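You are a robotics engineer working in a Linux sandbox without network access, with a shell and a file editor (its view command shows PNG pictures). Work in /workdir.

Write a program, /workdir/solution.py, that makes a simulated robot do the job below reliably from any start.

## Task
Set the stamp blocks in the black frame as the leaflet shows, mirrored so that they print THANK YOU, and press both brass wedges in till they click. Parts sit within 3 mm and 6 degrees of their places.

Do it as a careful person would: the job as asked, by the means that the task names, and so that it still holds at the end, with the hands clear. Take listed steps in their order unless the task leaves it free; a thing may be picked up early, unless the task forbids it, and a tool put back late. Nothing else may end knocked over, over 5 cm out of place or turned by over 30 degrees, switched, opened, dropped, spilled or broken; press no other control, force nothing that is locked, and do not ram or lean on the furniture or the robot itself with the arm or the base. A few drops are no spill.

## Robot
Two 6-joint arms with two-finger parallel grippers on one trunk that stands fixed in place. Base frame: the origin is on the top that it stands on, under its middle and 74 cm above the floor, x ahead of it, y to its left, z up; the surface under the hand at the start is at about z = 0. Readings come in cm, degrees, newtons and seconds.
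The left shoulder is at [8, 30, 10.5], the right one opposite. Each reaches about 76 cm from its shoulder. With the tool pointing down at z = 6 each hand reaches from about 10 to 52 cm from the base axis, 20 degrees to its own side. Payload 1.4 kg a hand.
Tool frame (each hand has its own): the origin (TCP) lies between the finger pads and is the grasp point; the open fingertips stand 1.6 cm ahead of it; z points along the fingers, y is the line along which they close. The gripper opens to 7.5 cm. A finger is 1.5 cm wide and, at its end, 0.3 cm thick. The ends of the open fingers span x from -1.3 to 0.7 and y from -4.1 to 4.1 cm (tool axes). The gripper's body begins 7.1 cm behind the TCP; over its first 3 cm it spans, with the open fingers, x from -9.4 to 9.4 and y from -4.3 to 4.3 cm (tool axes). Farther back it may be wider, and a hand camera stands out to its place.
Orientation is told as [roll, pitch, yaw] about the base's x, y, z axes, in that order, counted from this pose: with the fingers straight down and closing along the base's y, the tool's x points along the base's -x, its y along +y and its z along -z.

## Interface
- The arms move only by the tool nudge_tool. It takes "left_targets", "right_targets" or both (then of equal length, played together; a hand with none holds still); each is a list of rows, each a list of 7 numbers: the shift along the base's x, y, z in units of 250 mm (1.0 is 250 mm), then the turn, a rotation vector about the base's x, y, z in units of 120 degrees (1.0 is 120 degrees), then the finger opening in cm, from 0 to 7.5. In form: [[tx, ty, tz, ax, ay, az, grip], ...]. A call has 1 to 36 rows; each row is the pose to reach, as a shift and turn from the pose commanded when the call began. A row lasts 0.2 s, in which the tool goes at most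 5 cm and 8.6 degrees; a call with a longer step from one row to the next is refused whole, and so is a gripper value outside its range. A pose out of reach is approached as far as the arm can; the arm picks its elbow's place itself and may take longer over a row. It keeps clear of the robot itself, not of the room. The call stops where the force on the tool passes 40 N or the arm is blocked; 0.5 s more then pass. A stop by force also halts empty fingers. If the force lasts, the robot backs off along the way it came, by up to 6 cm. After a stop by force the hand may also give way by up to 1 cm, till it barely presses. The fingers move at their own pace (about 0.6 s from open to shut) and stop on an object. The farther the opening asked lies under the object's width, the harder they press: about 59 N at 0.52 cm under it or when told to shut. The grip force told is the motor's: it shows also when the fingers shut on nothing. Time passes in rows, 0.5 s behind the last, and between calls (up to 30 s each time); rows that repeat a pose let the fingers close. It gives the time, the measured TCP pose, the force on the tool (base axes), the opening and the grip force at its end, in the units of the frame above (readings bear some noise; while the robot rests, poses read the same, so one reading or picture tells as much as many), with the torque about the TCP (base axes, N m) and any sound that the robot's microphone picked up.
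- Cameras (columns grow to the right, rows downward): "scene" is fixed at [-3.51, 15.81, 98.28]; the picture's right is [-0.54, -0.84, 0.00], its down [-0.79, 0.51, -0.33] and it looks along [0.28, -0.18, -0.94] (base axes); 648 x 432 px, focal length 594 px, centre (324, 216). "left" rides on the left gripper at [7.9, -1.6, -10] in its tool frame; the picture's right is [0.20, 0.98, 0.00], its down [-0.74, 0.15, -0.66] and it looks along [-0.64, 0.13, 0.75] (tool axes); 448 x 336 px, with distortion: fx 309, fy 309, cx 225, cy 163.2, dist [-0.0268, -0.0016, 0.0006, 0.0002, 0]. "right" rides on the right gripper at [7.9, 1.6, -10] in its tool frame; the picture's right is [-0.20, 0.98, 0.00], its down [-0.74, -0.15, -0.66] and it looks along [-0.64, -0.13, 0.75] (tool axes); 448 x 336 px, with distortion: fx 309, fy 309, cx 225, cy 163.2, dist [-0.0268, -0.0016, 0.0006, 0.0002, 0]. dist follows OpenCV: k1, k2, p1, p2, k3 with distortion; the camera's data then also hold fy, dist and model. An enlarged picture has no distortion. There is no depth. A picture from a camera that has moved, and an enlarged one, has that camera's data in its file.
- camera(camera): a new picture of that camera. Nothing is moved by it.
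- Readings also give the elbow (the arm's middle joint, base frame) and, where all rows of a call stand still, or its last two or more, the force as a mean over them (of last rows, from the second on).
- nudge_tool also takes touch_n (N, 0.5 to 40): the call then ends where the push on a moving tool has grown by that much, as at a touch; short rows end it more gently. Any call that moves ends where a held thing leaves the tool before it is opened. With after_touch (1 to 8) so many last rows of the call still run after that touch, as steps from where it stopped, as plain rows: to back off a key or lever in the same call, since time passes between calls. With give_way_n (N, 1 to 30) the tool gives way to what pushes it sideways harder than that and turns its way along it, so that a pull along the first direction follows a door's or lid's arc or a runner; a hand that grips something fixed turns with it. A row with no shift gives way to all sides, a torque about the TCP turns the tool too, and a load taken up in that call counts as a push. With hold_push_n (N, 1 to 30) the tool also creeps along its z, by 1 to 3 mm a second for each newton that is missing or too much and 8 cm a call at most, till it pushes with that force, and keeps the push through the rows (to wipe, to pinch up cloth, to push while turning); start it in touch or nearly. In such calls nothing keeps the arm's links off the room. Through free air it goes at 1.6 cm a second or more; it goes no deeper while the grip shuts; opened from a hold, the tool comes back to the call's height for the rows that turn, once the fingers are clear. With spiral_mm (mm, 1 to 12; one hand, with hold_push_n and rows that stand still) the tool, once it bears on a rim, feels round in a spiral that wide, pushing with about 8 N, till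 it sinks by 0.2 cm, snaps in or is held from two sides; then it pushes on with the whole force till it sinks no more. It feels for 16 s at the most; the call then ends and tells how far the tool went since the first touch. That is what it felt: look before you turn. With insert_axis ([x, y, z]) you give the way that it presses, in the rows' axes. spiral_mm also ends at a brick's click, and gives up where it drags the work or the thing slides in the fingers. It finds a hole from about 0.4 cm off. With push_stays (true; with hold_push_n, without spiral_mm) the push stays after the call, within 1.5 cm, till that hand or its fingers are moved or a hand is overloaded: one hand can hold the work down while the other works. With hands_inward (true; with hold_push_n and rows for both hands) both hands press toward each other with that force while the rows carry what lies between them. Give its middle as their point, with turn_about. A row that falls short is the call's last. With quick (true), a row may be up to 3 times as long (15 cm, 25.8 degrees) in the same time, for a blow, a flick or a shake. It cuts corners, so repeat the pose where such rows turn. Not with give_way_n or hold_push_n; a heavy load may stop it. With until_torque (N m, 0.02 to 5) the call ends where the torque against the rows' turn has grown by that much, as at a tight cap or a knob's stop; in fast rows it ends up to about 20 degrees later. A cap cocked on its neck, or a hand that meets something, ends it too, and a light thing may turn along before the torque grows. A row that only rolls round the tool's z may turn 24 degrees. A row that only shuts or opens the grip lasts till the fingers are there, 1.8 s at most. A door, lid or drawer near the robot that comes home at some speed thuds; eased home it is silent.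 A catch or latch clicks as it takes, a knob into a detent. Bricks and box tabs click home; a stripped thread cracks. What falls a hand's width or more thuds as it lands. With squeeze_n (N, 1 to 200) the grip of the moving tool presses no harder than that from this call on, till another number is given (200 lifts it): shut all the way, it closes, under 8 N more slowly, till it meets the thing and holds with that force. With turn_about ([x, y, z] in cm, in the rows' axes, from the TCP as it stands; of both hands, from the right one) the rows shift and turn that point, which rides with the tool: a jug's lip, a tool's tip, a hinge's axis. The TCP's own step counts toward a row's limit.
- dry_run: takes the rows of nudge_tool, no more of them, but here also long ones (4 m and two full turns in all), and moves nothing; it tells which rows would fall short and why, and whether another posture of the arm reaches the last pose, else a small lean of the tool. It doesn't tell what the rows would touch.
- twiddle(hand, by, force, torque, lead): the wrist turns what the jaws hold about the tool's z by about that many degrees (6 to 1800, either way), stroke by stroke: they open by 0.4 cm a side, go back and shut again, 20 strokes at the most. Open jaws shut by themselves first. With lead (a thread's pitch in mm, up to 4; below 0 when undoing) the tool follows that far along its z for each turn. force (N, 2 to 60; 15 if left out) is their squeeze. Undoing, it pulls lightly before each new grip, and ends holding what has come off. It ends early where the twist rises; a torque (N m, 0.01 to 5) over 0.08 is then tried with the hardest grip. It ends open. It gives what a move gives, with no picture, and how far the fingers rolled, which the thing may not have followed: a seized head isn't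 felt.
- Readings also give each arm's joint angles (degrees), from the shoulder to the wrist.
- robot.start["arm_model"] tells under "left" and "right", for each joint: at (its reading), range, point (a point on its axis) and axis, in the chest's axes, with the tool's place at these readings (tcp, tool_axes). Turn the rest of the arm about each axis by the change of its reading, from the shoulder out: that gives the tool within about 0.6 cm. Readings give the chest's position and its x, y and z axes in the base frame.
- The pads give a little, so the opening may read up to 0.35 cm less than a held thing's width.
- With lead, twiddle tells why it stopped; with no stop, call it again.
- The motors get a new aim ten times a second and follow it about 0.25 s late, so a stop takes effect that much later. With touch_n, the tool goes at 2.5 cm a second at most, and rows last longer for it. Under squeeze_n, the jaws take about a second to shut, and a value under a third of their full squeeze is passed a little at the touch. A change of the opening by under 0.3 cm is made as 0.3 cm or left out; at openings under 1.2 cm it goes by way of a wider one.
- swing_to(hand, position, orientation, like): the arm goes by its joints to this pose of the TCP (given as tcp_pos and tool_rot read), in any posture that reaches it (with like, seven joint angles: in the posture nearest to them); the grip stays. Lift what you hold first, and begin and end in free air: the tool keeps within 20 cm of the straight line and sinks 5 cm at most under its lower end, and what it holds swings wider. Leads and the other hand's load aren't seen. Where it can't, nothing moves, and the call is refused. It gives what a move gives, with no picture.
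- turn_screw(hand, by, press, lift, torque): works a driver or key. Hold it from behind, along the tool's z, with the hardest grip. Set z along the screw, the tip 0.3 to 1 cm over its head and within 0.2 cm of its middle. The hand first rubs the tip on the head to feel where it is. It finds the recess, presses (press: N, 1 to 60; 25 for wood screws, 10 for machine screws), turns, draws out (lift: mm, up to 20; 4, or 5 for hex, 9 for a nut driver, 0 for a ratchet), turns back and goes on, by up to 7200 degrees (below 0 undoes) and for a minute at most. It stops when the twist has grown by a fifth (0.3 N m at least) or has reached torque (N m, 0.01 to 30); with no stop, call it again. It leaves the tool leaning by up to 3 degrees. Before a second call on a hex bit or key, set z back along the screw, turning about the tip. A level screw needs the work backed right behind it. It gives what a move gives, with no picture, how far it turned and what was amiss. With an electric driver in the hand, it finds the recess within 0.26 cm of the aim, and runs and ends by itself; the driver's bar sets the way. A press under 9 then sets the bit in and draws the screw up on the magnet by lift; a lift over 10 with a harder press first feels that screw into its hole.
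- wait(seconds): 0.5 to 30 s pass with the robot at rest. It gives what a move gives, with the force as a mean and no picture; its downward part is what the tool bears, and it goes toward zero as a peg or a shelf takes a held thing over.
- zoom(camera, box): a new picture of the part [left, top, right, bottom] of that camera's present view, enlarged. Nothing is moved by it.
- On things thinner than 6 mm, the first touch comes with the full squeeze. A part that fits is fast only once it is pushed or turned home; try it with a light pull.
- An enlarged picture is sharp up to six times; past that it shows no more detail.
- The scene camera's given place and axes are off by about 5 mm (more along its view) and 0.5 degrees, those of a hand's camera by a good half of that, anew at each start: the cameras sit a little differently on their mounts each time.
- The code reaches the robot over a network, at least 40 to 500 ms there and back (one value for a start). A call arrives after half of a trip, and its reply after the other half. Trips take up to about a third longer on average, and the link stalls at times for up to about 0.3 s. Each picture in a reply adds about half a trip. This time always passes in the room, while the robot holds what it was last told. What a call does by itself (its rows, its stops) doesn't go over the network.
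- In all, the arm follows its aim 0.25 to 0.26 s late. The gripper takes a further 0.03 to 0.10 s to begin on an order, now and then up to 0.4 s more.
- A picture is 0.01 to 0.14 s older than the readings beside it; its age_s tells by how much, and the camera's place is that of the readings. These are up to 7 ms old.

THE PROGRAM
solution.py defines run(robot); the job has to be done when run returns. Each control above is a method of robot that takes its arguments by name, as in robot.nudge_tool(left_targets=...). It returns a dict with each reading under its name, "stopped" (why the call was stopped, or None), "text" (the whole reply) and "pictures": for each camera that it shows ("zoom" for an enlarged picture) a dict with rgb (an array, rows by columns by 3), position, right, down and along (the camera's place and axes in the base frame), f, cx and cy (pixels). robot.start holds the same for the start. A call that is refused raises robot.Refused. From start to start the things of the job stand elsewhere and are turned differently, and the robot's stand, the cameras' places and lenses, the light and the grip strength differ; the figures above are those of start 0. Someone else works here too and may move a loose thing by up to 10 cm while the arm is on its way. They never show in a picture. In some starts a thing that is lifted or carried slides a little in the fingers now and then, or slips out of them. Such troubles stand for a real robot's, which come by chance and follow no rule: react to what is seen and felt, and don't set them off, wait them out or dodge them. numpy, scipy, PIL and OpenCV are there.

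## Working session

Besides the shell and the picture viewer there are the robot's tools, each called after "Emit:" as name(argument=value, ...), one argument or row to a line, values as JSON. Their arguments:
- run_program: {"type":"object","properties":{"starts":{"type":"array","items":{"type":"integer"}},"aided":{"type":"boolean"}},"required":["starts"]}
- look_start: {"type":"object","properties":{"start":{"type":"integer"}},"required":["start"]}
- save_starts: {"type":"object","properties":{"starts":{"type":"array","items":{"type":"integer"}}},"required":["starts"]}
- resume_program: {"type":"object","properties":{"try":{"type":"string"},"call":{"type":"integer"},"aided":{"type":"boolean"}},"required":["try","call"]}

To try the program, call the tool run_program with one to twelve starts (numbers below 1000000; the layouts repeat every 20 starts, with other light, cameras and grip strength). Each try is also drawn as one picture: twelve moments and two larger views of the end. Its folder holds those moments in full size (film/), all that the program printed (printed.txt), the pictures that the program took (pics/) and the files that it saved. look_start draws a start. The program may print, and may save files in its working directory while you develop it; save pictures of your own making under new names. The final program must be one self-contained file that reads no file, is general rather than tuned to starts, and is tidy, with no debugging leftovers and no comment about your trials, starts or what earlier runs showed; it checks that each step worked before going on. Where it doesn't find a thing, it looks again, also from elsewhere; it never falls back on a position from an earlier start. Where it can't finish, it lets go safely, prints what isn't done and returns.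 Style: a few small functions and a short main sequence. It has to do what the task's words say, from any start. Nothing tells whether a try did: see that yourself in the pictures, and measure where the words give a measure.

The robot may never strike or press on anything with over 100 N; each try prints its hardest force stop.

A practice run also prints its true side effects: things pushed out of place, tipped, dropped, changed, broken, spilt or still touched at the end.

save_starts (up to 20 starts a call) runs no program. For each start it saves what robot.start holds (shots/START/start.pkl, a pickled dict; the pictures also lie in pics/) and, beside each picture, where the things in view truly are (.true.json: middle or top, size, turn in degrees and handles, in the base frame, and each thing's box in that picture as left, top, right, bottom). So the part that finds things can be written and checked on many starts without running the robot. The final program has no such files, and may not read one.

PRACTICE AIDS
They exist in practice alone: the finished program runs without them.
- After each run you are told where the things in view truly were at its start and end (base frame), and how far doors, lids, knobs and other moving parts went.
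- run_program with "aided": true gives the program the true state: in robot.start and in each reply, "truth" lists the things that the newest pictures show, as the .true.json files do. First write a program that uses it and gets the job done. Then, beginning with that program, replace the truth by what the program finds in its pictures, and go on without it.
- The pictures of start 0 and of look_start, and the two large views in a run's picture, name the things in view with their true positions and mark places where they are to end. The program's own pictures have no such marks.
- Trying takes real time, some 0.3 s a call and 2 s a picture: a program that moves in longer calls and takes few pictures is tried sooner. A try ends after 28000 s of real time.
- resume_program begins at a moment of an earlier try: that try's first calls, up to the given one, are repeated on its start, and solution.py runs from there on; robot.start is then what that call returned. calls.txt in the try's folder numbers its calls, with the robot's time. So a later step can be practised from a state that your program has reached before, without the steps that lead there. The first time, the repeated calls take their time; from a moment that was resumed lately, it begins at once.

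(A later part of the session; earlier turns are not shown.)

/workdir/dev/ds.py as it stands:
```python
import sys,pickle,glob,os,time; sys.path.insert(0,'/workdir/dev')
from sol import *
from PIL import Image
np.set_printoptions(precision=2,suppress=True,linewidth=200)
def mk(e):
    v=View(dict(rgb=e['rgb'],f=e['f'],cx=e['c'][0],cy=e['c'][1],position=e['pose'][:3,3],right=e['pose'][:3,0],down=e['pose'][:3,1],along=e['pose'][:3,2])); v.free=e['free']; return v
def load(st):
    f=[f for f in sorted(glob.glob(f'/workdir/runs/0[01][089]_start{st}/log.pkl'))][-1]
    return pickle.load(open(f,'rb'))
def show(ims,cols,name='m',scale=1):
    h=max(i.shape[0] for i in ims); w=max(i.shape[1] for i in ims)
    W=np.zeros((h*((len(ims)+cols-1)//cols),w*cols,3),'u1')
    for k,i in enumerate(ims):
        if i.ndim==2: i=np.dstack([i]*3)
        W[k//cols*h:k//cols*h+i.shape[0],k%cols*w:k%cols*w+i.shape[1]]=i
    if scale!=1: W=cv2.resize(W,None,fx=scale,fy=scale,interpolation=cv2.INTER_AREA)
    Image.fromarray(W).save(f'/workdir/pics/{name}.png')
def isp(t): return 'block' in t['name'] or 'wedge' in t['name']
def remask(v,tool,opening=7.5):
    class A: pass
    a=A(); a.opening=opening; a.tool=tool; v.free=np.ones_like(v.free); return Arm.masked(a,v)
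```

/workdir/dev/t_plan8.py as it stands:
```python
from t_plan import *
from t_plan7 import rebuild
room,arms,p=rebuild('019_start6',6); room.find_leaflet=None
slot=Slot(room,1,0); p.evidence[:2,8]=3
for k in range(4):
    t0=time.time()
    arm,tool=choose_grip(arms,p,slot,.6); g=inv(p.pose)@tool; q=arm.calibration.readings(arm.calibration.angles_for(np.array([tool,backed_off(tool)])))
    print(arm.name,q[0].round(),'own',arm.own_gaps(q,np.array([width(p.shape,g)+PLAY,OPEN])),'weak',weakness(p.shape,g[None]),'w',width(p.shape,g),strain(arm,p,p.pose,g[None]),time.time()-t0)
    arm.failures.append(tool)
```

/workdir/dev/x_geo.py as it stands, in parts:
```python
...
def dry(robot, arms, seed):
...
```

Emit:
run_program(
  starts=[26,46,22,30,31,33,35,36,37,38,39,203],
  aided=true,
)

```text
start 26: the program did not end by itself; ended at 655 s after 342 calls; force stops 0; side effects: none; picture: runs/022_start26/film.png
truly, at the start (base frame, cm): letter block middle [37.4, -12.0, 1.3], turned -106.0 degrees; letter block middle [30.3, -2.6, 1.9], turned -24.0 degrees; letter block middle [20.3, 18.4, 1.9], turned 122.0 degrees; flower block middle [7.9, -18.2, 1.0], turned 97.0 degrees; letter block middle [27.0, 7.8, 1.9], turned -102.0 degrees; letter block middle [16.7, -10.0, 1.9], turned -51.0 degrees; letter block middle [21.5, -24.1, 1.9], turned 169.0 degrees; heart block middle [31.9, -26.6, 0.8], turned 135.0 degrees; brass wedge middle [11.4, 20.1, 1.3], turned -142.0 degrees; brass wedge middle [15.0, 11.7, 1.3], turned -45.0 degrees; leaflet middle [52.8, -2.9, 13.3], turned -98.0 degrees; craft mat middle [22.5, -1.0, 0.3], turned -90.0 degrees; stamp frame middle [21.0, -1.0, 1.7], turned -90.0 degrees
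truly, at the end (base frame, cm): letter block middle [23.1, 1.4, 2.9], turned -90.0 degrees; letter block middle [23.1, -0.2, 2.9], turned -90.0 degrees; letter block middle [23.2, -1.8, 2.9], turned -90.0 degrees; letter block middle [23.1, -3.4, 2.9], turned -90.0 degrees; flower block middle [7.9, -18.2, 1.0], turned 97.0 degrees; letter block middle [16.7, -10.0, 1.9], turned -51.0 degrees; letter block middle [21.5, -24.1, 1.9], turned 169.0 degrees; heart block middle [31.9, -26.6, 0.8], turned 135.0 degrees; brass wedge middle [23.1, -5.1, 2.8], turned -90.0 degrees; stamp frame middle [21.0, -1.0, 1.7], turned -90.0 degrees; craft mat middle [22.5, -1.0, 0.3], turned -90.0 degrees
K: the part is not where it was

start 46: the program ran to its end; ended at 1013 s after 394 calls; force stops 0; side effects: none; picture: runs/022_start46/film.png
truly, at the start (base frame, cm): letter block middle [37.4, -12.0, 1.3], turned -106.0 degrees; letter block middle [30.3, -2.6, 1.9], turned -24.0 degrees; letter block middle [20.3, 18.4, 1.9], turned 122.0 degrees; flower block middle [7.9, -18.2, 1.0], turned 97.0 degrees; letter block middle [27.0, 7.8, 1.9], turned -102.0 degrees; letter block middle [16.7, -10.0, 1.9], turned -51.0 degrees; letter block middle [21.5, -24.1, 1.9], turned 169.0 degrees; heart block middle [31.9, -26.6, 0.8], turned 135.0 degrees; brass wedge middle [11.4, 20.1, 1.3], turned -142.0 degrees; brass wedge middle [15.0, 11.7, 1.3], turned -45.0 degrees; leaflet middle [52.8, -2.9, 13.3], turned -98.0 degrees; craft mat middle [22.5, -1.0, 0.3], turned -90.0 degrees; stamp frame middle [21.0, -1.0, 1.7], turned -90.0 degrees
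truly, at the end (base frame, cm): letter block middle [23.2, 1.4, 2.9], turned -90.0 degrees; letter block middle [23.1, -0.2, 2.9], turned -90.0 degrees; letter block middle [23.1, -1.8, 2.9], turned -90.0 degrees; letter block middle [23.1, -3.4, 2.9], turned -90.0 degrees; flower block middle [7.9, -18.2, 1.0], turned 97.0 degrees; letter block middle [16.7, -10.0, 1.9], turned -51.0 degrees; letter block middle [21.5, -24.1, 1.9], turned 169.0 degrees; heart block middle [31.9, -26.6, 0.8], turned 135.0 degrees; brass wedge middle [23.1, -5.0, 2.8], turned -90.0 degrees; stamp frame middle [21.0, -1.0, 1.7], turned -90.0 degrees; craft mat middle [22.5, -1.0, 0.3], turned -90.0 degrees
flower: the hand was stopped
flower: the hand was stopped
flower: the hand was stopped
flower: the hand was stopped
flower: the hand was stopped
flower: the hand was stopped
flower: something holds the hand up
flower: the hand was stopped
flower: the hand was stopped
flower: the hand was stopped
flower: the hand was stopped
flower: the hand was stopped
flower: the hand was stopped
flower: the hand was stopped
flower: the hand was stopped
flower: the hand was stopped
Not done: flower, U, O, Y, heart, wedge (the flower could not be set)

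start 22: the program did not end by itself; ended at 309 s after 165 calls; force stops 0; side effects: none; picture: runs/022_start22/film.png
truly, at the start (base frame, cm): letter block middle [34.8, 3.8, 1.9], turned 37.0 degrees; letter block middle [42.9, 20.1, 1.3], turned 135.0 degrees; letter block middle [43.2, 10.7, 1.3], turned -52.0 degrees; letter block middle [13.2, 24.6, 0.8], turned 157.0 degrees; letter block middle [24.8, 16.9, 1.9], turned -23.0 degrees; flower block middle [16.1, -13.1, 1.9], turned -89.0 degrees; letter block middle [29.6, 24.6, 1.9], turned 93.0 degrees; letter block middle [24.0, -9.1, 1.9], turned 175.0 degrees; brass wedge middle [14.6, 28.4, 0.9], turned 157.0 degrees; brass wedge middle [38.8, 28.6, 1.0], turned 90.0 degrees; leaflet middle [57.9, 8.4, 13.3], turned -84.0 degrees; craft mat middle [27.5, 4.0, 0.3], turned -90.0 degrees; stamp frame middle [26.0, 4.0, 1.7], turned -90.0 degrees
truly, at the end (base frame, cm): letter block middle [28.2, 8.0, 2.9], turned -90.0 degrees; letter block middle [28.2, 6.4, 2.9], turned -90.0 degrees; letter block middle [28.2, 4.6, 2.9], turned -91.0 degrees; letter block middle [13.2, 24.6, 0.8], turned 157.0 degrees; letter block middle [24.8, 16.9, 1.9], turned -23.0 degrees; letter block middle [29.6, 24.6, 1.9], turned 93.0 degrees; letter block middle [32.7, -22.6, 1.0], turned -3.0 degrees; brass wedge middle [14.6, 28.4, 0.9], turned 157.0 degrees; brass wedge middle [38.8, 28.6, 1.0], turned 90.0 degrees; stamp frame middle [26.0, 4.0, 1.7], turned -90.0 degrees; craft mat middle [27.5, 4.0, 0.3], turned -90.0 degrees; leaflet middle [57.9, 8.4, 13.3], turned -84.0 degrees

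start 30: the program ran to its end; ended at 974 s after 512 calls; force stops 0; side effects: none; picture: runs/022_start30/film.png
truly, at the start (base frame, cm): letter block middle [41.4, 9.8, 1.3], turned -45.0 degrees; letter block middle [37.6, -19.5, 1.9], turned 94.0 degrees; letter block middle [38.3, -9.2, 1.9], turned 6.0 degrees; letter block middle [23.8, 9.9, 1.9], turned -19.0 degrees; letter block middle [23.4, 18.9, 1.9], turned 116.0 degrees; flower block middle [13.7, -18.2, 0.8], turned 130.0 degrees; letter block middle [35.3, -0.1, 1.9], turned 179.0 degrees; heart block middle [18.8, -3.3, 1.9], turned 9.0 degrees; brass wedge middle [14.9, 22.3, 1.1], turned -151.0 degrees; brass wedge middle [28.2, 11.6, 1.3], turned -33.0 degrees; leaflet middle [55.3, -2.4, 13.3], turned -93.0 degrees; craft mat middle [27.5, -1.0, 0.3], turned -90.0 degrees; stamp frame middle [26.0, -1.0, 1.7], turned -90.0 degrees
truly, at the end (base frame, cm): letter block middle [28.2, 3.0, 2.9], turned -90.0 degrees; letter block middle [28.2, 1.4, 2.9], turned -90.0 degrees; letter block middle [28.2, -0.2, 2.9], turned -90.0 degrees; letter block middle [28.1, -1.8, 2.9], turned -90.0 degrees; letter block middle [28.1, -3.4, 2.9], turned -90.0 degrees; flower block middle [23.9, 3.0, 2.9], turned -90.0 degrees; letter block middle [23.8, 1.4, 2.9], turned -90.0 degrees; letter block middle [23.8, -0.2, 2.9], turned -90.0 degrees; letter block middle [23.8, -1.8, 2.9], turned -90.0 degrees; heart block middle [23.8, -3.4, 2.9], turned -90.0 degrees; brass wedge middle [28.1, -5.0, 2.8], turned -90.0 degrees; brass wedge middle [23.8, -5.0, 2.8], turned -90.0 degrees; stamp frame middle [26.0, -0.9, 1.7], turned -90.0 degrees; craft mat middle [27.5, -1.0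, 0.3], turned -90.0 degrees

start 31: the program ran to its end; ended at 967 s after 510 calls; force stops 0; side effects: none; picture: runs/022_start31/film.png
truly, at the start (base frame, cm): letter block middle [31.1, -27.8, 1.9], turned -116.0 degrees; letter block middle [34.0, -14.7, 1.9], turned 87.0 degrees; letter block middle [33.2, -22.0, 1.9], turned 125.0 degrees; letter block middle [18.5, -3.5, 1.9], turned -157.0 degrees; letter block middle [13.6, 11.0, 0.8], turned -108.0 degrees; flower block middle [22.1, -20.5, 1.9], turned 93.0 degrees; letter block middle [38.6, -12.2, 1.9], turned 142.0 degrees; letter block middle [13.5, -23.9, 1.0], turned 70.0 degrees; letter block middle [16.8, -29.3, 1.9], turned 110.0 degrees; heart block middle [27.3, -26.7, 1.9], turned -1.0 degrees; brass wedge middle [23.4, -27.1, 1.3], turned 160.0 degrees; brass wedge middle [35.1, 13.4, 1.1], turned 90.0 degrees; craft mat middle [27.5, -11.0, 0.3], turned -90.0 degrees; stamp frame middle [26.0, -11.0, 1.7], turned -90.0 degrees; leaflet middle [56.7, -1.4, 13.3], turned -74.0 degrees
truly, at the end (base frame, cm): letter block middle [28.1, -7.0, 2.9], turned -90.0 degrees; letter block middle [28.1, -8.6, 2.9], turned -90.0 degrees; letter block middle [28.1, -10.2, 2.9], turned -90.0 degrees; letter block middle [28.1, -11.8, 2.9], turned -90.0 degrees; letter block middle [28.1, -13.4, 2.9], turned -90.0 degrees; flower block middle [23.8, -7.0, 2.9], turned 90.0 degrees; letter block middle [23.8, -8.6, 2.9], turned -90.0 degrees; letter block middle [23.8, -10.2, 2.9], turned -90.0 degrees; letter block middle [23.8, -11.8, 2.9], turned -90.0 degrees; heart block middle [23.8, -13.4, 2.9], turned -90.0 degrees; brass wedge middle [23.8, -15.0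, 2.8], turned -90.0 degrees; brass wedge middle [28.1, -15.0, 2.8], turned -90.0 degrees; stamp frame middle [26.0, -10.9, 1.7], turned -90.0 degrees; craft mat middle [27.5, -11.0, 0.3], turned -90.0 degrees
N: the part is not where it was

start 33: the program ran to its end; ended at 964 s after 475 calls; force stops 0; side effects: none; picture: runs/022_start33/film.png
truly, at the start (base frame, cm): letter block middle [40.6, 1.5, 1.9], turned 143.0 degrees; letter block middle [47.8, -15.2, 0.8], turned 84.0 degrees; letter block middle [35.3, -10.5, 1.9], turned 135.0 degrees; letter block middle [34.1, 8.3, 1.9], turned 32.0 degrees; letter block middle [39.1, 27.4, 1.3], turned 72.0 degrees; flower block middle [42.0, -24.9, 1.9], turned 137.0 degrees; letter block middle [46.7, 13.3, 1.3], turned -116.0 degrees; letter block middle [23.3, 11.8, 1.9], turned -10.0 degrees; letter block middle [31.6, -22.1, 1.9], turned -9.0 degrees; heart block middle [28.0, -15.3, 1.9], turned 81.0 degrees; brass wedge middle [29.4, 24.1, 0.9], turned 90.0 degrees; brass wedge middle [23.3, -10.1, 1.3], turned 69.0 degrees; stamp frame middle [31.0, -1.0, 1.7], turned -90.0 degrees; craft mat middle [32.5, -1.0, 0.3], turned -90.0 degrees; leaflet middle [59.6, -0.3, 13.3], turned -91.0 degrees
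truly, at the end (base frame, cm): letter block middle [33.1, 3.0, 2.9], turned -90.0 degrees; letter block middle [33.1, 1.4, 2.9], turned -90.0 degrees; letter block middle [33.1, -0.2, 2.9], turned -90.0 degrees; letter block middle [33.1, -1.8, 2.9], turned -90.0 degrees; letter block middle [33.1, -3.4, 2.9], turned -90.0 degrees; flower block middle [28.8, 3.0, 2.9], turned -90.0 degrees; letter block middle [28.8, 1.4, 2.9], turned -90.0 degrees; letter block middle [28.8, -0.2, 2.9], turned -90.0 degrees; letter block middle [28.8, -1.8, 2.9], turned -90.0 degrees; heart block middle [28.8, -3.4, 2.9], turned -90.0 degrees; brass wedge middle [28.8, -5.0, 2.8], turned -91.0 degrees; brass wedge middle [33.1, -5.0, 2.8], turned -90.0 degrees; stamp frame middle [31.0, -0.9, 1.7], turned -90.0 degrees; craft mat middle [32.5, -1.0, 0.3], turned -90.0 degrees
wedge: the part has slipped out of the fingers

start 35: the program ran to its end; ended at 944 s after 477 calls; force stops 0; side effects: none; picture: runs/022_start35/film.png
truly, at the start (base frame, cm): letter block middle [36.3, -15.9, 1.9], turned 74.0 degrees; letter block middle [34.9, 5.8, 1.9], turned -143.0 degrees; letter block middle [45.5, -25.5, 1.3], turned -173.0 degrees; letter block middle [23.5, 5.9, 1.9], turned 130.0 degrees; letter block middle [21.6, -20.2, 1.9], turned -178.0 degrees; flower block middle [31.1, -18.2, 1.9], turned -92.0 degrees; letter block middle [40.2, 6.1, 1.9], turned -175.0 degrees; letter block middle [23.8, -9.9, 1.9], turned 33.0 degrees; letter block middle [44.9, -31.8, 0.8], turned -78.0 degrees; brass wedge middle [28.6, 7.6, 1.3], turned -68.0 degrees; brass wedge middle [31.2, 16.3, 1.3], turned 133.0 degrees; stamp frame middle [31.0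, -6.0, 1.7], turned -90.0 degrees; craft mat middle [32.5, -6.0, 0.3], turned -90.0 degrees; leaflet middle [61.8, -0.2, 13.3], turned -100.0 degrees
truly, at the end (base frame, cm): letter block middle [33.1, -2.0, 2.9], turned -90.0 degrees; letter block middle [33.1, -3.6, 2.9], turned -90.0 degrees; letter block middle [33.1, -5.2, 2.9], turned -90.0 degrees; letter block middle [33.1, -6.8, 2.9], turned -90.0 degrees; letter block middle [33.1, -8.4, 2.9], turned -90.0 degrees; flower block middle [28.8, -2.0, 2.9], turned -90.0 degrees; letter block middle [28.8, -3.6, 2.9], turned -90.0 degrees; letter block middle [28.8, -5.2, 2.9], turned -90.0 degrees; letter block middle [28.8, -6.8, 2.9], turned -90.0 degrees; heart block middle [28.8, -8.4, 2.9], turned -90.0 degrees; brass wedge middle [33.1, -10.0, 2.8], turned -90.0 degrees; brass wedge middle [28.8, -10.0, 2.8], turned -88.0 degrees; stamp frame middle [31.0, -5.9, 1.7], turned -90.0 degrees; craft mat middle [32.5, -6.0, 0.3], turned -90.0 degrees
T: the part does not sit in its slot

start 36: the program ran to its end; ended at 1091 s after 571 calls; force stops 0; side effects: none; picture: runs/022_start36/film.png
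truly, at the start (base frame, cm): letter block middle [40.6, -10.5, 1.9], turned 28.0 degrees; letter block middle [43.8, -3.5, 1.9], turned -32.0 degrees; letter block middle [36.3, 18.3, 1.9], turned 93.0 degrees; letter block middle [27.5, 35.1, 1.0], turned 24.0 degrees; letter block middle [18.4, 30.3, 1.0], turned 82.0 degrees; flower block middle [28.3, -7.4, 1.9], turned -33.0 degrees; letter block middle [42.5, 15.2, 1.9], turned 48.0 degrees; letter block middle [31.2, 22.3, 1.9], turned -74.0 degrees; letter block middle [18.3, -6.8, 0.8], turned -157.0 degrees; heart block middle [32.8, -13.6, 1.9], turned -107.0 degrees; brass wedge middle [20.0, -0.8, 1.1], turned -175.0 degrees; brass wedge middle [24.2, 24.0, 1.3], turned 88.0 degrees; stamp frame middle [31.0, 9.0, 1.7], turned -90.0 degrees; craft mat middle [32.5, 9.0, 0.3], turned -90.0 degrees; leaflet middle [61.6, 9.0, 13.3], turned -91.0 degrees
truly, at the end (base frame, cm): letter block middle [33.1, 13.0, 2.9], turned -90.0 degrees; letter block middle [33.1, 11.4, 2.9], turned -90.0 degrees; letter block middle [33.1, 9.8, 2.9], turned -90.0 degrees; letter block middle [33.1, 8.2, 2.9], turned -90.0 degrees; letter block middle [33.1, 6.6, 2.9], turned -90.0 degrees; flower block middle [28.9, 13.0, 2.9], turned -90.0 degrees; letter block middle [28.8, 11.4, 2.9], turned -90.0 degrees; letter block middle [28.9, 9.8, 2.9], turned -90.0 degrees; letter block middle [28.8, 8.2, 2.9], turned -90.0 degrees; heart block middle [28.8, 6.6, 2.9], turned -90.0 degrees; brass wedge middle [33.1, 5.0, 2.8], turned -90.0 degrees; brass wedge middle [28.8, 5.0, 2.8], turned -90.0 degrees; stamp frame middle [31.0, 9.1, 1.7], turned -90.0 degrees; craft mat middle [32.5, 9.0, 0.3], turned -90.0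 degrees
K: the part has slid in the fingers

start 37: the program ran to its end; ended at 894 s after 474 calls; force stops 0; side effects: none; picture: runs/022_start37/film.png
truly, at the start (base frame, cm): letter block middle [39.3, -6.9, 1.9], turned -173.0 degrees; letter block middle [35.3, 10.7, 1.9], turned -120.0 degrees; letter block middle [42.4, -22.6, 1.9], turned 109.0 degrees; letter block middle [22.4, 18.0, 1.9], turned -113.0 degrees; letter block middle [31.0, 20.5, 1.9], turned -152.0 degrees; flower block middle [33.1, -24.6, 1.9], turned 21.0 degrees; letter block middle [39.1, 17.3, 1.9], turned -177.0 degrees; letter block middle [22.9, -11.6, 1.9], turned -83.0 degrees; letter block middle [23.5, -18.9, 1.9], turned -29.0 degrees; heart block middle [28.0, -18.6, 1.9], turned 30.0 degrees; brass wedge middle [24.3, 22.3, 1.3], turned 20.0 degrees; brass wedge middle [33.7, -11.7, 1.3], turned -42.0 degrees; stamp frame middle [31.0, -1.0, 1.7], turned -90.0 degrees; craft mat middle [32.5, -1.0, 0.3], turned -90.0 degrees; leaflet middle [59.3, 3.5, 13.3], turned -87.0 degrees
truly, at the end (base frame, cm): letter block middle [33.2, 3.0, 2.9], turned -90.0 degrees; letter block middle [33.2, 1.4, 2.9], turned -90.0 degrees; letter block middle [33.1, -0.2, 2.9], turned -90.0 degrees; letter block middle [33.1, -1.8, 2.9], turned -90.0 degrees; letter block middle [33.1, -3.4, 2.9], turned -90.0 degrees; flower block middle [28.8, 3.0, 2.9], turned 90.0 degrees; letter block middle [28.9, 1.4, 2.9], turned -90.0 degrees; letter block middle [28.8, -0.2, 2.9], turned -90.0 degrees; letter block middle [28.8, -1.8, 2.9], turned -90.0 degrees; heart block middle [28.8, -3.4, 2.9], turned -90.0 degrees; brass wedge middle [33.1, -5.0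, 2.8], turned -90.0 degrees; brass wedge middle [28.8, -5.0, 2.8], turned -90.0 degrees; stamp frame middle [31.0, -0.9, 1.7], turned -90.0 degrees; craft mat middle [32.5, -1.0, 0.3], turned -90.0 degrees
A: the part has slid in the fingers

start 38: the program ran to its end; ended at 846 s after 455 calls; force stops 0; side effects: none; picture: runs/022_start38/film.png
truly, at the start (base frame, cm): letter block middle [32.8, -7.8, 1.9], turned 162.0 degrees; letter block middle [28.6, 7.6, 1.9], turned 159.0 degrees; letter block middle [31.1, 15.2, 1.9], turned 114.0 degrees; letter block middle [18.2, 16.7, 1.9], turned -112.0 degrees; letter block middle [16.9, 11.8, 1.9], turned 19.0 degrees; flower block middle [18.3, -9.5, 1.9], turned -86.0 degrees; letter block middle [37.1, -3.1, 1.3], turned -142.0 degrees; letter block middle [23.7, 18.0, 1.9], turned 97.0 degrees; letter block middle [15.0, -11.2, 1.9], turned 173.0 degrees; brass wedge middle [20.1, -18.7, 1.3], turned -81.0 degrees; brass wedge middle [10.6, 9.9, 1.3], turned -145.0 degrees; leaflet middle [52.0, 2.5, 13.3], turned -96.0 degrees; craft mat middle [22.5, -1.0, 0.3], turned -90.0 degrees; stamp frame middle [21.0, -1.0, 1.7], turned -90.0 degrees
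truly, at the end (base frame, cm): letter block middle [23.1, 3.0, 2.9], turned -90.0 degrees; letter block middle [23.2, 1.4, 2.9], turned -90.0 degrees; letter block middle [23.2, -0.2, 2.9], turned -90.0 degrees; letter block middle [23.2, -1.8, 2.9], turned -90.0 degrees; letter block middle [23.1, -3.4, 2.9], turned -90.0 degrees; flower block middle [18.8, 3.0, 2.9], turned -90.0 degrees; letter block middle [18.8, 1.4, 2.9], turned -90.0 degrees; letter block middle [18.9, -0.2, 2.9], turned -90.0 degrees; letter block middle [18.8, -1.8, 2.9], turned -90.0 degrees; heart block middle [18.8, -3.4, 2.9], turned -90.0 degrees; brass wedge middle [23.1, -5.0, 2.8], turned -90.0 degrees; brass wedge middle [18.8, -5.0, 2.8], turned -90.0 degrees; stamp frame middle [21.0, -1.0, 1.7], turned -90.0 degrees; craft mat middle [22.5, -1.0, 0.3], turned -90.0 degrees; leaflet middle [52.0, 2.5, 13.3], turned -96.0 degrees
K: the part is not where it was

start 39: the program ran to its end; ended at 1184 s after 523 calls; force stops 0; side effects: none; picture: runs/022_start39/film.png
truly, at the start (base frame, cm): letter block middle [33.6, 13.3, 1.9], turned -79.0 degrees; letter block middle [34.0, -4.0, 1.9], turned 89.0 degrees; letter block middle [35.7, 9.0, 1.9], turned -165.0 degrees; letter block middle [26.0, 15.9, 1.9], turned -16.0 degrees; letter block middle [28.9, 8.3, 1.9], turned 33.0 degrees; flower block middle [25.4, -18.8, 1.9], turned 73.0 degrees; letter block middle [35.9, 17.0, 1.9], turned -75.0 degrees; letter block middle [18.6, -9.8, 1.9], turned 168.0 degrees; heart block middle [21.3, -14.9, 1.9], turned -32.0 degrees; brass wedge middle [15.1, -17.4, 1.1], turned 180.0 degrees; brass wedge middle [27.3, 21.9, 1.3], turned 143.0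 degrees; leaflet middle [53.1, 0.3, 13.3], turned -85.0 degrees; craft mat middle [27.5, -1.0, 0.3], turned -90.0 degrees; stamp frame middle [26.0, -1.0, 1.7], turned -90.0 degrees
truly, at the end (base frame, cm): letter block middle [28.2, 3.0, 2.9], turned -90.0 degrees; letter block middle [28.1, 1.4, 2.9], turned -90.0 degrees; letter block middle [28.1, -0.2, 2.9], turned -90.0 degrees; letter block middle [28.1, -1.8, 2.9], turned -90.0 degrees; letter block middle [28.1, -3.4, 2.9], turned -90.0 degrees; flower block middle [23.8, 3.0, 2.9], turned 90.0 degrees; letter block middle [23.8, 1.4, 2.9], turned -90.0 degrees; letter block middle [23.8, -0.2, 2.9], turned -90.0 degrees; letter block middle [23.8, -1.8, 2.9], turned -90.0 degrees; heart block middle [23.8, -3.4, 2.9], turned -90.0 degrees; brass wedge middle [23.8, -5.0, 2.8], turned -90.0 degrees; brass wedge middle [28.1, -5.0, 2.8], turned -89.0 degrees; stamp frame middle [26.0, -0.9, 1.7], turned -90.0 degrees; craft mat middle [27.5, -1.0, 0.3], turned -90.0 degrees
K: the part is not where it was
wedge: something holds the hand up

start 203: the program ran to its end; ended at 1199 s after 577 calls; force stops 0; side effects: none; picture: runs/022_start203/film.png
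truly, at the start (base frame, cm): letter block middle [37.2, 8.7, 1.9], turned -63.0 degrees; letter block middle [35.0, -1.0, 1.9], turned 116.0 degrees; letter block middle [38.5, 23.9, 1.9], turned -89.0 degrees; letter block middle [18.0, -6.0, 1.9], turned 35.0 degrees; flower block middle [25.9, -13.7, 1.9], turned 106.0 degrees; letter block middle [32.9, -7.7, 1.9], turned -47.0 degrees; letter block middle [23.8, -4.8, 1.9], turned 10.0 degrees; letter block middle [25.4, -19.7, 1.9], turned 16.0 degrees; heart block middle [22.2, -12.8, 1.9], turned 97.0 degrees; brass wedge middle [16.9, 15.9, 1.3], turned 99.0 degrees; brass wedge middle [20.2, 12.5, 1.3], turned -88.0 degrees; leaflet middle [58.4, 8.3, 13.3], turned -79.0 degrees; craft mat middle [27.5, 4.0, 0.3], turned -90.0 degrees; stamp frame middle [26.0, 4.0, 1.7], turned -90.0 degrees
truly, at the end (base frame, cm): letter block middle [28.1, 8.0, 2.9], turned -90.0 degrees; letter block middle [28.1, 6.4, 2.9], turned -90.0 degrees; letter block middle [28.1, 4.8, 2.9], turned -90.0 degrees; letter block middle [28.1, 3.2, 2.9], turned -90.0 degrees; letter block middle [28.1, 1.6, 2.9], turned -90.0 degrees; flower block middle [23.8, 8.1, 2.9], turned 90.0 degrees; letter block middle [23.9, 6.4, 2.9], turned -90.0 degrees; letter block middle [23.9, 4.8, 2.9], turned -90.0 degrees; letter block middle [23.8, 3.2, 2.9], turned -90.0 degrees; heart block middle [23.8, 1.6, 2.9], turned -90.0 degrees; brass wedge middle [23.8, 0.0, 2.8], turned -91.0 degrees; brass wedge middle [28.1, 0.0, 2.8], turned -89.0 degrees; stamp frame middle [26.0, 4.1, 1.7], turned -90.0 degrees; craft mat middle [27.5, 4.0, 0.3], turned -90.0 degrees; leaflet middle [58.4, 8.3, 13.3], turned -79.0 degrees
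A: the frame is not where it was
A: the part does not sit in its slot
wedge: the part did not go into the channel
O: the frame is not where it was
```

```bash
cd /workdir; free -m; cat /sys/fs/cgroup/memory.max /sys/fs/cgroup/memory.events 2>/dev/null; for s in 26 22; do tail -4 runs/022_start$s/dbg.txt | cut -c1-200; tail -3 runs/022_start$s/printed.txt; done; dmesg 2>/dev/null | tail -5; grep -v -E " at \[| tip \[" runs/022_start46/dbg.txt | awk '/==== advance flower/{p=1} p' | grep -E "grip|TEXT|reach|TROUBLE in (reach|take)" | cut -c1-210 | head -70
```

```text
               total        used        free      shared  buff/cache   available
Mem:            3984         370        3318          13         536        3613
Swap:              0           0           0
 338   642    take None? [  7.71 -16.51   1.  ] up[ 0. -1.  0.] ev[ 0.8   0.8  -6.42 -7.55]
 338   642     grip right lean 0 pad [-0.02 -0.   -0.9 ] axis 0 [ 57. -20. 145.  55.   0. -34.]
 341   654     measure new m -0.21 sh 0.80 [  7.98 -18.55   1.4 ] err [ 0.72 -2.    0.  ] yaw 0/97.0 tilt 90/90
 342   654     measure known m 2.17 sh 1.00 flower [  7.68 -16.45   1.  ] up[-0. -1. -0.] ev[ 2.08  2.08 -6.42 -7.55] err [-0.02 -0.02  0.  ] yaw 98/97.0 tilt 90/90
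K: the part is not where it was
 162   301     measure known m 2.04 sh 1.00 None? [12.76 26.1   0.8 ] up[ 1. -0.  0.] ev[ 0.19 -0.05 -3.67 -3.52] err [-0.04  0.04  0.  ] yaw 26/157.0 tilt 90/90
 165   308     measure known m 2.20 sh 1.00 H [12.78 26.09  0.8 ] up[1. 0. 0.] ev[ 0.7  -0.05 -3.67 -3.66] err [-0.01  0.03  0.  ] yaw -92/157.0 tilt 90/90
 165   308    examine H [12.78 26.09  0.8 ] up[1. 0. 0.] ev[ 0.7  -0.05 -3.67 -3.66]
 165   308    take H [12.78 26.09  0.8 ] up[1. 0. 0.] ev[ 0.7  -0.05 -3.67 -3.66]
 311   674     grip right lean -0 pad [ 0.02  0.   -0.9 ] axis 0 [ 58. -20. 145.  55.   0. -34.]
 315   688     grip right lean 0 pad [ 0.02  0.   -0.9 ] axis 0 [ 59. -20. 144.  55.   0. -34.]
 317   703      TEXT right hand out of reach, approached as far as the arm can: row 2 (row 2: the arm would meet the robot's body; short by 0.5 cm and 0.0 degrees)
 317   703     grip right lean 20 pad [ 0.03  0.24 -0.87] axis 0 [ 78. -18. 143.  60. -18. -61.]
 321   712     grip right lean -18 pad [ 0.03  0.35 -1.03] axis 0 [ 55.   0. 134.  64.   3. -34.]
 324   723     grip right lean -18 pad [ 0.03  0.35 -1.03] axis 0 [ 55.   0. 134.  64.   3. -34.]
 326   734      TEXT right hand out of reach, approached as far as the arm can: row 2 (row 2: the arm would meet the robot's body; short by 0.7 cm and 1.0 degrees)
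 326   734     grip right lean 20 pad [ 0.03  0.24 -0.87] axis 0 [ 78. -18. 142.  61. -18. -61.]
 330   742     grip right lean 20 pad [ 0.03  0.24 -0.87] axis 0 [ 78. -18. 142.  61. -18. -61.]
 332   753      TEXT right hand out of reach, approached as far as the arm can: row 1 (row 1: the arm would meet the robot's body; short by 1.3 cm and 3.0 degrees)
 332   753     grip right lean -18 pad [ 0.03  0.35 -1.03] axis 0 [ 55.   0. 134.  64.   3. -34.]
 333   760      TEXT right hand out of reach, approached as far as the arm can: row 2 (row 2: the arm would meet the robot's body; short by 0.3 cm and 1.0 degrees)
 333   760     grip right lean 20 pad [ 0.03  0.24 -0.87] axis 0 [ 78. -18. 142.  61. -18. -61.]
 336   768     grip right lean -18 pad [-0.82  0.55  0.03] axis 2 [ 74.   2. 131.  64.   5.  12.]
 339   780     grip right lean 20 pad [ 0.03  0.24 -0.87] axis 0 [ 78. -18. 143.  61. -18. -62.]
 342   793     grip right lean 20 pad [ 0.03  0.24 -0.87] axis 0 [ 78. -18. 142.  61. -18. -61.]
 344   804      TEXT right hand out of reach, approached as far as the arm can: row 2 (row 2: the arm would meet the robot's body; short by 0.8 cm and 1.0 degrees)
 344   804     grip right lean -20 pad [-0.01  0.55 -0.82] axis 0 [ 38. -12. 143.  57.  18. -19.]
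 345   811      TEXT right hand out of reach, approached as far as the arm can: row 1 (row 1: the arm would meet the robot's body; short by 0.4 cm and 1.0 degrees)
 345   811     grip right lean -18 pad [ 0.03  0.35 -1.03] axis 0 [ 55.   0. 134.  64.   3. -34.]
 348   819     grip right lean -18 pad [ 0.03  0.35 -1.03] axis 0 [ 55.   0. 134.  64.   3. -34.]
 353   835      TROUBLE in reach something holds the hand up
 353   835     grip right lean -18 pad [-0.82  0.55  0.03] axis 2 [ 73.   2. 131.  64.   5.  13.]
 357   848     grip right lean 20 pad [ 0.03  0.24 -0.87] axis 0 [ 78. -18. 143.  60. -18. -61.]
 360   861     grip right lean 20 pad [ 0.03  0.24 -0.87] axis 0 [ 78. -18. 143.  60. -18. -61.]
 362   872      TEXT right hand out of reach, approached as far as the arm can: row 2 (row 2: the arm would meet the robot's body; short by 0.3 cm and 0.0 degrees)
 362   872     grip right lean -20 pad [-0.01  0.55 -0.82] axis 0 [ 38. -12. 144.  57.  18. -19.]
 363   879      TEXT right hand out of reach, approached as far as the arm can: row 1 (row 1: the arm would meet the robot's body; short by 0.5 cm and 1.0 degrees)
 363   879     grip right lean -18 pad [ 0.03  0.35 -1.03] axis 0 [ 55.   0. 134.  64.   3. -34.]
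 364   886     TEXT right hand out of reach, approached as far as the arm can: row 1 (row 1: the arm would meet the robot's body; short by 0.3 cm and 2.0 degrees)
 364   886     grip right lean 20 pad [ 0.03  0.24 -0.87] axis 0 [ 78. -18. 143.  60. -18. -61.]
 367   894     grip right lean -30 pad [-0.    0.43 -1.08] axis 0 [ 39.   8. 133.  65.  15. -27.]
 370   906     grip right lean 16 pad [ 0.03  0.6  -0.9 ] axis 0 [ 65.  -8. 136.  65.  -8. -58.]
 373   917     grip right lean -16 pad [ 0.03  0.6  -0.9 ] axis 0 [ 65.  -8. 136.  65.  -8. -58.]
 375   928      TEXT right hand out of reach, approached as far as the arm can: row 1 (row 1: the arm would meet the robot's body; short by 0.7 cm and 2.0 degrees)
 375   928     grip right lean -18 pad [-0.82  0.55  0.03] axis 2 [ 73.   2. 131.  64.   5.  13.]
 379   942     grip right lean -20 pad [-0.01  0.55 -0.82] axis 0 [ 38. -12. 144.  57.  18. -19.]
 380   954     TEXT right hand out of reach, approached as far as the arm can: row 17 (row 17: the arm would meet the robot's body; short by 0.4 cm and 2.0 degrees)
 380   954     grip right lean 15 pad [ 0.02  0.23 -0.87] axis 0 [ 73. -30. 148.  55. -13. -49.]
 383   964     grip right lean 15 pad [ 0.02  0.23 -0.87] axis 0 [ 73. -30. 148.  55. -13. -49.]
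 385   974      TEXT right hand out of reach, approached as far as the arm can: row 1 (row 1: the arm would meet the robot's body; short by 0.7 cm and 1.0 degrees)
 385   974     grip right lean -18 pad [ 0.03  0.35 -1.03] axis 0 [ 55.   0. 134.  64.   3. -34.]
 386   982     TEXT right hand out of reach, approached as far as the arm can: row 2 (row 2: the arm would meet the robot's body; short by 0.2 cm and 5.0 degrees)
 386   982     grip right lean -20 pad [-0.01  0.55 -0.82] axis 0 [ 38. -12. 143.  57.  18. -19.]
 387   990     TEXT right hand out of reach, approached as far as the arm can: row 5 (row 5: the arm would meet the robot's body; short by 0.4 cm and 7.0 degrees)
 387   990     grip right lean 15 pad [ 0.02  0.23 -0.87] axis 0 [ 73. -30. 148.  55. -13. -49.]
 390   998     grip right lean 15 pad [ 0.02  0.23 -0.87] axis 0 [ 74. -30. 148.  55. -13. -49.]
 392  1009      TEXT right hand out of reach, approached as far as the arm can: row 1 (row 1: the arm would meet the robot's body; short by 0.7 cm and 2.0 degrees)
 393  1010    TEXT right hand out of reach, approached as far as the arm can: row 2 (row 2: the arm would meet the robot's body; short by 0.8 cm and 2.0 degrees)
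```

```bash
cd /workdir/dev && cat >> t_plan8.py <<'E'
import resource; print('peak MB',resource.getrusage(resource.RUSAGE_SELF).ru_maxrss/1e3)
E
sed -i 's/range(4)/range(1)/' t_plan8.py; OMP_NUM_THREADS=1 python3 t_plan8.py; cat x_geo.py | head -70; ls t_*.py x_*.py | tr '\n' ' '; python3 - <<'E'
import pickle
D=pickle.load(open('/workdir/runs/018_start13/dry.pkl','rb')); print(len(D)); 
for d in D[:2]: print(d[0],d[3],len(d[2]),d[4][:1500])
E
```

```text
right [ 48.  -6. 140.  63.   8. -19.] own [0.35 1.49] weak [1.28] w 2.319687685572395 [3.63] 5.3317999839782715
peak MB 1238.272

import pickle, os
def dry(robot, arms, seed):
    rng = np.random.default_rng(seed); log = []
    for a in arms: a.park()
    for k in range(1300):
        a = arms[k % 2]
        while True:
            r, az = rng.uniform(4, 19), np.radians(rng.uniform(-110, 30) * a.side)
            out = np.array([np.cos(az), np.sin(az), 0])
            T = pose(a.foot[:3, 3] + r * out + .5 * Z) @ turn(Z, rng.uniform(-180, 180)) @ turn(Y, rng.uniform(0, 55)) @ turn(Z, rng.uniform(-180, 180)) @ DOWN
            way = (Z * rng.uniform(0, 10) + out * rng.uniform(0, 10)); way = 11 * unit(way)
            Ts = pose(np.linspace(1, 0, 23)[:, None] * way) @ T
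            q = backward(inv(a.foot) @ Ts)
            if joint_room(q).min() > 2 and a.gaps(q[:1], 7.5, [], 3)[1][0] > .5 and a.gaps(q[-1:], 7.5, [], 3)[1][0] < 1: break
        qs = np.r_[a.joints + np.linspace(0, 1, 14)[1:-1, None] * (q[0] - a.joints), q]
        steps = between(a.command, a.foot @ forward(qs)[0]) / np.repeat([25, 120], 3); grip = rng.choice([3., 3., 7.5])
        try: t = robot.dry_run(**{a.name + '_targets': np.c_[steps, np.full(len(steps), grip)].tolist()})['text']
        except robot.Refused as e: t = 'REFUSED ' + str(e)
        log.append((a.name, a.foot, qs, grip, t))
        if k == 650:
            for a in arms: a.set_grip(3.)
    pickle.dump(log, open('dry.pkl', 'wb'))

def touch(robot, arms):
    room = arms[0].room; get_bearings(arms); log = []; rng = np.random.default_rng(1)
    texts = []
    class Rb:
        Refused = robot.Refused
        def __getattr__(s, n):
            def call(**k):
                x = getattr(robot, n)(**k); texts.append(x); return x
            return call
    for arm in arms:
        arm.robot = Rb()
        for lean, roll, op in ((-42, 0, 3.1), (-55, 0, 3.1), (-70, 0, 3.1), (-45, 15, 3.1), (-45, -15, 3.1), (-45, 15, 7.5), (57, 0, 3.1), (70, 0, 3.1), (60, 15, 3.1), (60, -15, 3.1)):
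            corner = np.array([[-9.6, 4.6, -6], [-9.6, -4.6, -6]] if lean < 0 else [[9.9, 2.9, -9.8], [9.9, -2.9, -9.8]])
            n = 30000
            T = pose(np.c_[rng.uniform(15, 45, n), rng.uniform(-35, 35, n), np.zeros(n)]) @ turn(Z, rng.uniform(-180, 180, n)) @ turn(X, roll) @ turn(Y, -lean) @ DOWN
            C = carried(T, corner); T[:, 2, 3] = .6 - C[..., 2].min(1)
            ok = (np.abs(carried(inv(room.mat), C)[..., :2]) < MAT[:2] - 2).all((1, 2)); T = T[ok]
            q = arm.calibration.joints_for(T); q2 = arm.calibration.joints_for(pose(5 * Z) @ T); ok = (joint_room(q) > 8) & (joint_room(q2) > 4); T, q = T[ok], q[ok]
            if not len(T): continue
            g, own = arm.gaps(q, op, room.boxes(arm)[2:], 3); best = np.minimum(g, own).argmax()
            if min(g[best], own[best]) < 1.5: continue
            T = T[best]
            try:
                arm.hover(T, pose(4 * Z) @ T); arm.look(); arm.retreat = pose(4 * Z) @ T; arm.set_grip(op); arm.reach(pose(2 * Z) @ T, .3)
                c0 = arm.command; rows = []
                for d in np.arange(.3, 4.3, .3):
                    arm.nudge([pose(-d * Z) @ c0] * 2); x = texts[-1]
                    rows.append((d, arm.tool, x[arm.name + '_contact_force'], x[arm.name + '_moment'], [l for l in x['text'].splitlines() if 'leant' in l]))
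                    if x[arm.name + '_contact_force'][2] > 9: break
                arm.nudge([c0] * 2); log.append((arm.name, lean, roll, op, rows)); arm.withdraw()
            except Trouble as e: print(lean, roll, e)
            pickle.dump(log, open('touch.pkl', 'wb'))

def run(robot):
    room = Room(find_mat(View(robot.start['pictures']['scene'])))
    arms = [Arm(robot, name, room) for name in ('left', 'right')]
    st = int(os.getcwd().split('start')[-1])
    dry(robot, arms, st) if st in (13, 14) else touch(robot, arms)
t_chk.py t_chk2.py t_col.py t_dim.py t_dry.py t_dry2.py t_dry3.py t_dry4.py t_dry5.py t_dry6.py t_dry7.py t_dry8.py t_dry9.py t_find.py t_find2.py t_fit.py t_fr.py t_fr2.py t_fr3.py t_fr4.py t_fric.py t_fric2.py t_gl.py t_gly.py t_ins.py t_k.py t_leaf.py t_load.py t_load2.py t_load3.py t_load4.py t_load5.py t_load6.py t_lock.py t_mar.py t_mar2.py t_mar3.py t_mat2.py t_or.py t_or2.py t_or3.py t_own.py t_own2.py t_p5.py t_plan.py t_plan2.py t_plan3.py t_plan4.py t_plan6.py t_plan7.py t_plan8.py t_press.py t_rec.py t_rec2.py t_sp.py t_spot.py t_sym0.py t_sym1.py t_sym2.py t_touch.py t_wd.py t_wd2.py x_dbg.py x_drop.py x_dry.py x_fric.py x_geo.py x_move.py x_probe.py x_sink.py x_stiff.py x_survey.py 1300
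left 3.0 35 every row is in reach
right 7.5 35 right hand would fall short: row 13, 14, 15, 16, 31, 32, 33, 34, 35 (row 13: the arm would meet the robot's body; short by 0.4 cm and 0.0 degrees; no clear posture reaches the last pose from here; it does with the tool turned by [-14.0, 5.0, 4.0] degrees about the base axes)
```

```bash
cd /workdir/dev && cat t_own.py; cat t_own2.py | head -60
```

```text
from ds import *
Q=np.array([[50,-7,139,64,8,-20],[67,-12,140,66,-9,-44],[67,-11,141,64,-8,-44],[76,16,124,75,-1,12],[77,-30,150,59,-16,-47.]])
for q in Q:
    T0=forward(q)[0]
    for h in (0,2,4):
        T=backed_off(T0,h); j=backward(T); _,K=forward(j)
        def per(T,box,op):
            F=[box_gap(carried(T@pose(op/2*w*Y),FINGER[:,:3]*[1,w,1]),*box)-FINGER[:,3] for w in (1,-1)]; P=box_gap(carried(T,PALM[:,:3]*[1,-1,1]),*box)-PALM[:,3]
            return np.array([np.min(F),P.min(),P.argmin()])
        print(q,h,T[:3,3].round(1),'upper',per(inv(K[1])@T,UPPER_ARM_CORE,3)-[3.9,3.9,0],'foot',per(T,FOOT_CORE,3)-[2.75,2.75,0],per(T,FOOT_CORE,7.5)-[2.75,2.75,0])
from ds import *
Q=np.array([[-78,35,85.5,42,-15,90],[-78,37,81,49.5,-41,-96.5]])
OF=(pose([0,-60,3.75]),FOOT_CORE[1]); UP=(pose([2,-60,14.2]),UPPER_ARM_CORE[1])
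def per(T,box,op):
    F=[box_gap(carried(T@pose(op/2*w*Y),FINGER[:,:3]*[1,w,1]),*box)-FINGER[:,3] for w in (1,-1)]; P=box_gap(carried(T,PALM[:,:3]),*box)-PALM[:,3]
    return np.array([np.min(F),P.min(),P.argmin()])
for q in Q:
    T0=forward(q)[0]
    for h in (0,2,3.5,4):
        T=backed_off(T0,h); j=backward(T); _,K=forward(j)
        ax=np.array([[-6,-30,z] for z in np.arange(0,50,1.)]); fa=carried(K[2],np.outer(np.linspace(0,25.2,26),Z)); 
        print(q,h,j.round(1),T[:3,3].round(1),'foot',per(T,OF,2.7)-[2.75,2.75,0],per(T,OF,7.5)-[2.75,2.75,0],'up',per(T,UP,2.7)-[3.9,3.9,0],'forearm-trunk',norm(fa[:,None]-ax,axis=-1).min().round(1))
ok,bad=pickle.load(open('dry.pkl','rb'))
for name,q in (('ok',ok),('bad',bad)):
    T,K=forward(q); g=hand_gaps(T,1,7.5,[OF],30)-2.75; fa=carried(K[:,2],np.outer(np.linspace(0,25.2,26),Z)); tr=norm(fa[...,:2]-[-6,-30],axis=-1).min(1)
    ht=hand_gaps(T,1,7.5,[(pose([-6,-30,0]),(0,0,90))],30)
    m=T[:,1,3]<-25; i=np.argsort(g[m])[:25]; print(name,m.sum()); print(np.c_[q,T[:,:3,3],g,tr,ht][m][i].round(1))
```

```bash
cd /workdir/dev && cat t_dry9.py; sed -n 1,40p t_dry5.py
```

```text
from ds import *
from scipy.optimize import least_squares
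np.set_printoptions(precision=2,suppress=True,linewidth=220)
Bq,Bo,Oq,Oo=pickle.load(open('dry3.pkl','rb'))
def prep(q):
    T,K=forward(q); return T,inv(K[:,1])@T
PB,PO=prep(Bq),prep(Oq)
def gaps(x,P,op):
    return np.array([hand_gaps(P[0],1,op,[(pose(x[0]*Z),np.abs(x[1:4]))],30)-x[4],hand_gaps(P[1],1,op,[(pose([x[5],0,x[6]+15]),(abs(x[7]),abs(x[8]),15))],30)-x[9]])
x0=np.array([4,2.5,9.3,.3,1.5,0,0,.3,.3,4.])
def res(x): return np.r_[gaps(x,PB,Bo[:,1]).min(0),gaps(x,PO,Oo[:,1]).min(0).clip(None,-.5)+.5,(x-x0)*.3]
x=least_squares(res,x0,loss='soft_l1',f_scale=.3,max_nfev=40).x; print(x)
g=gaps(x,PB,Bo[:,1])
for i in (0,1): print((g.argmin(0)==i).sum(),np.percentile(g.min(0)[g.argmin(0)==i],[1,5,25,50,75,95,99]))
ok,bad=pickle.load(open('dry.pkl','rb'))
print(np.percentile(gaps(x,prep(ok),7.5).min(0),[0,.1,1,5]))
class R: start=pickle.load(open('/workdir/shots/0/start.pkl','rb'))
gb=gaps(x,prep(bad),7.5).min(0); print(len(bad),(gb<.5).sum()); print(np.c_[bad,gb][(gb>.5)&(bad[:,0]>-81)])
from ds import *
import re,collections
out=[]; why=collections.Counter()
for st in (13,14):
    for k,(name,foot,qs,grip,t) in enumerate(pickle.load(open(f'../runs/018_start{st}/dry.pkl','rb'))):
        m=np.array([1,1,1,1,1,1]) if name=='left' else np.array([-1,1,1,1,-1,-1])
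        if 'every row' in t: short=[]
        elif 'REFUSED' in t: why['refused']+=1; continue
        else:
            g=re.search(r'short: row ([^(]*)\((.*?);',t); short=[int(x) for x in re.findall(r'\d+',g.group(1))]; why[g.group(2)[7:].strip()]+=1
            if k<12: print(t[:330])
        out.append((qs*m,grip,7.5 if k<=650 else 3,short,name,foot[:3,3]))
print(why,len(out)); pickle.dump(out,open('dry2.pkl','wb')); print(np.bincount([o[3][0] if o[3] else 0 for o in out]))
```

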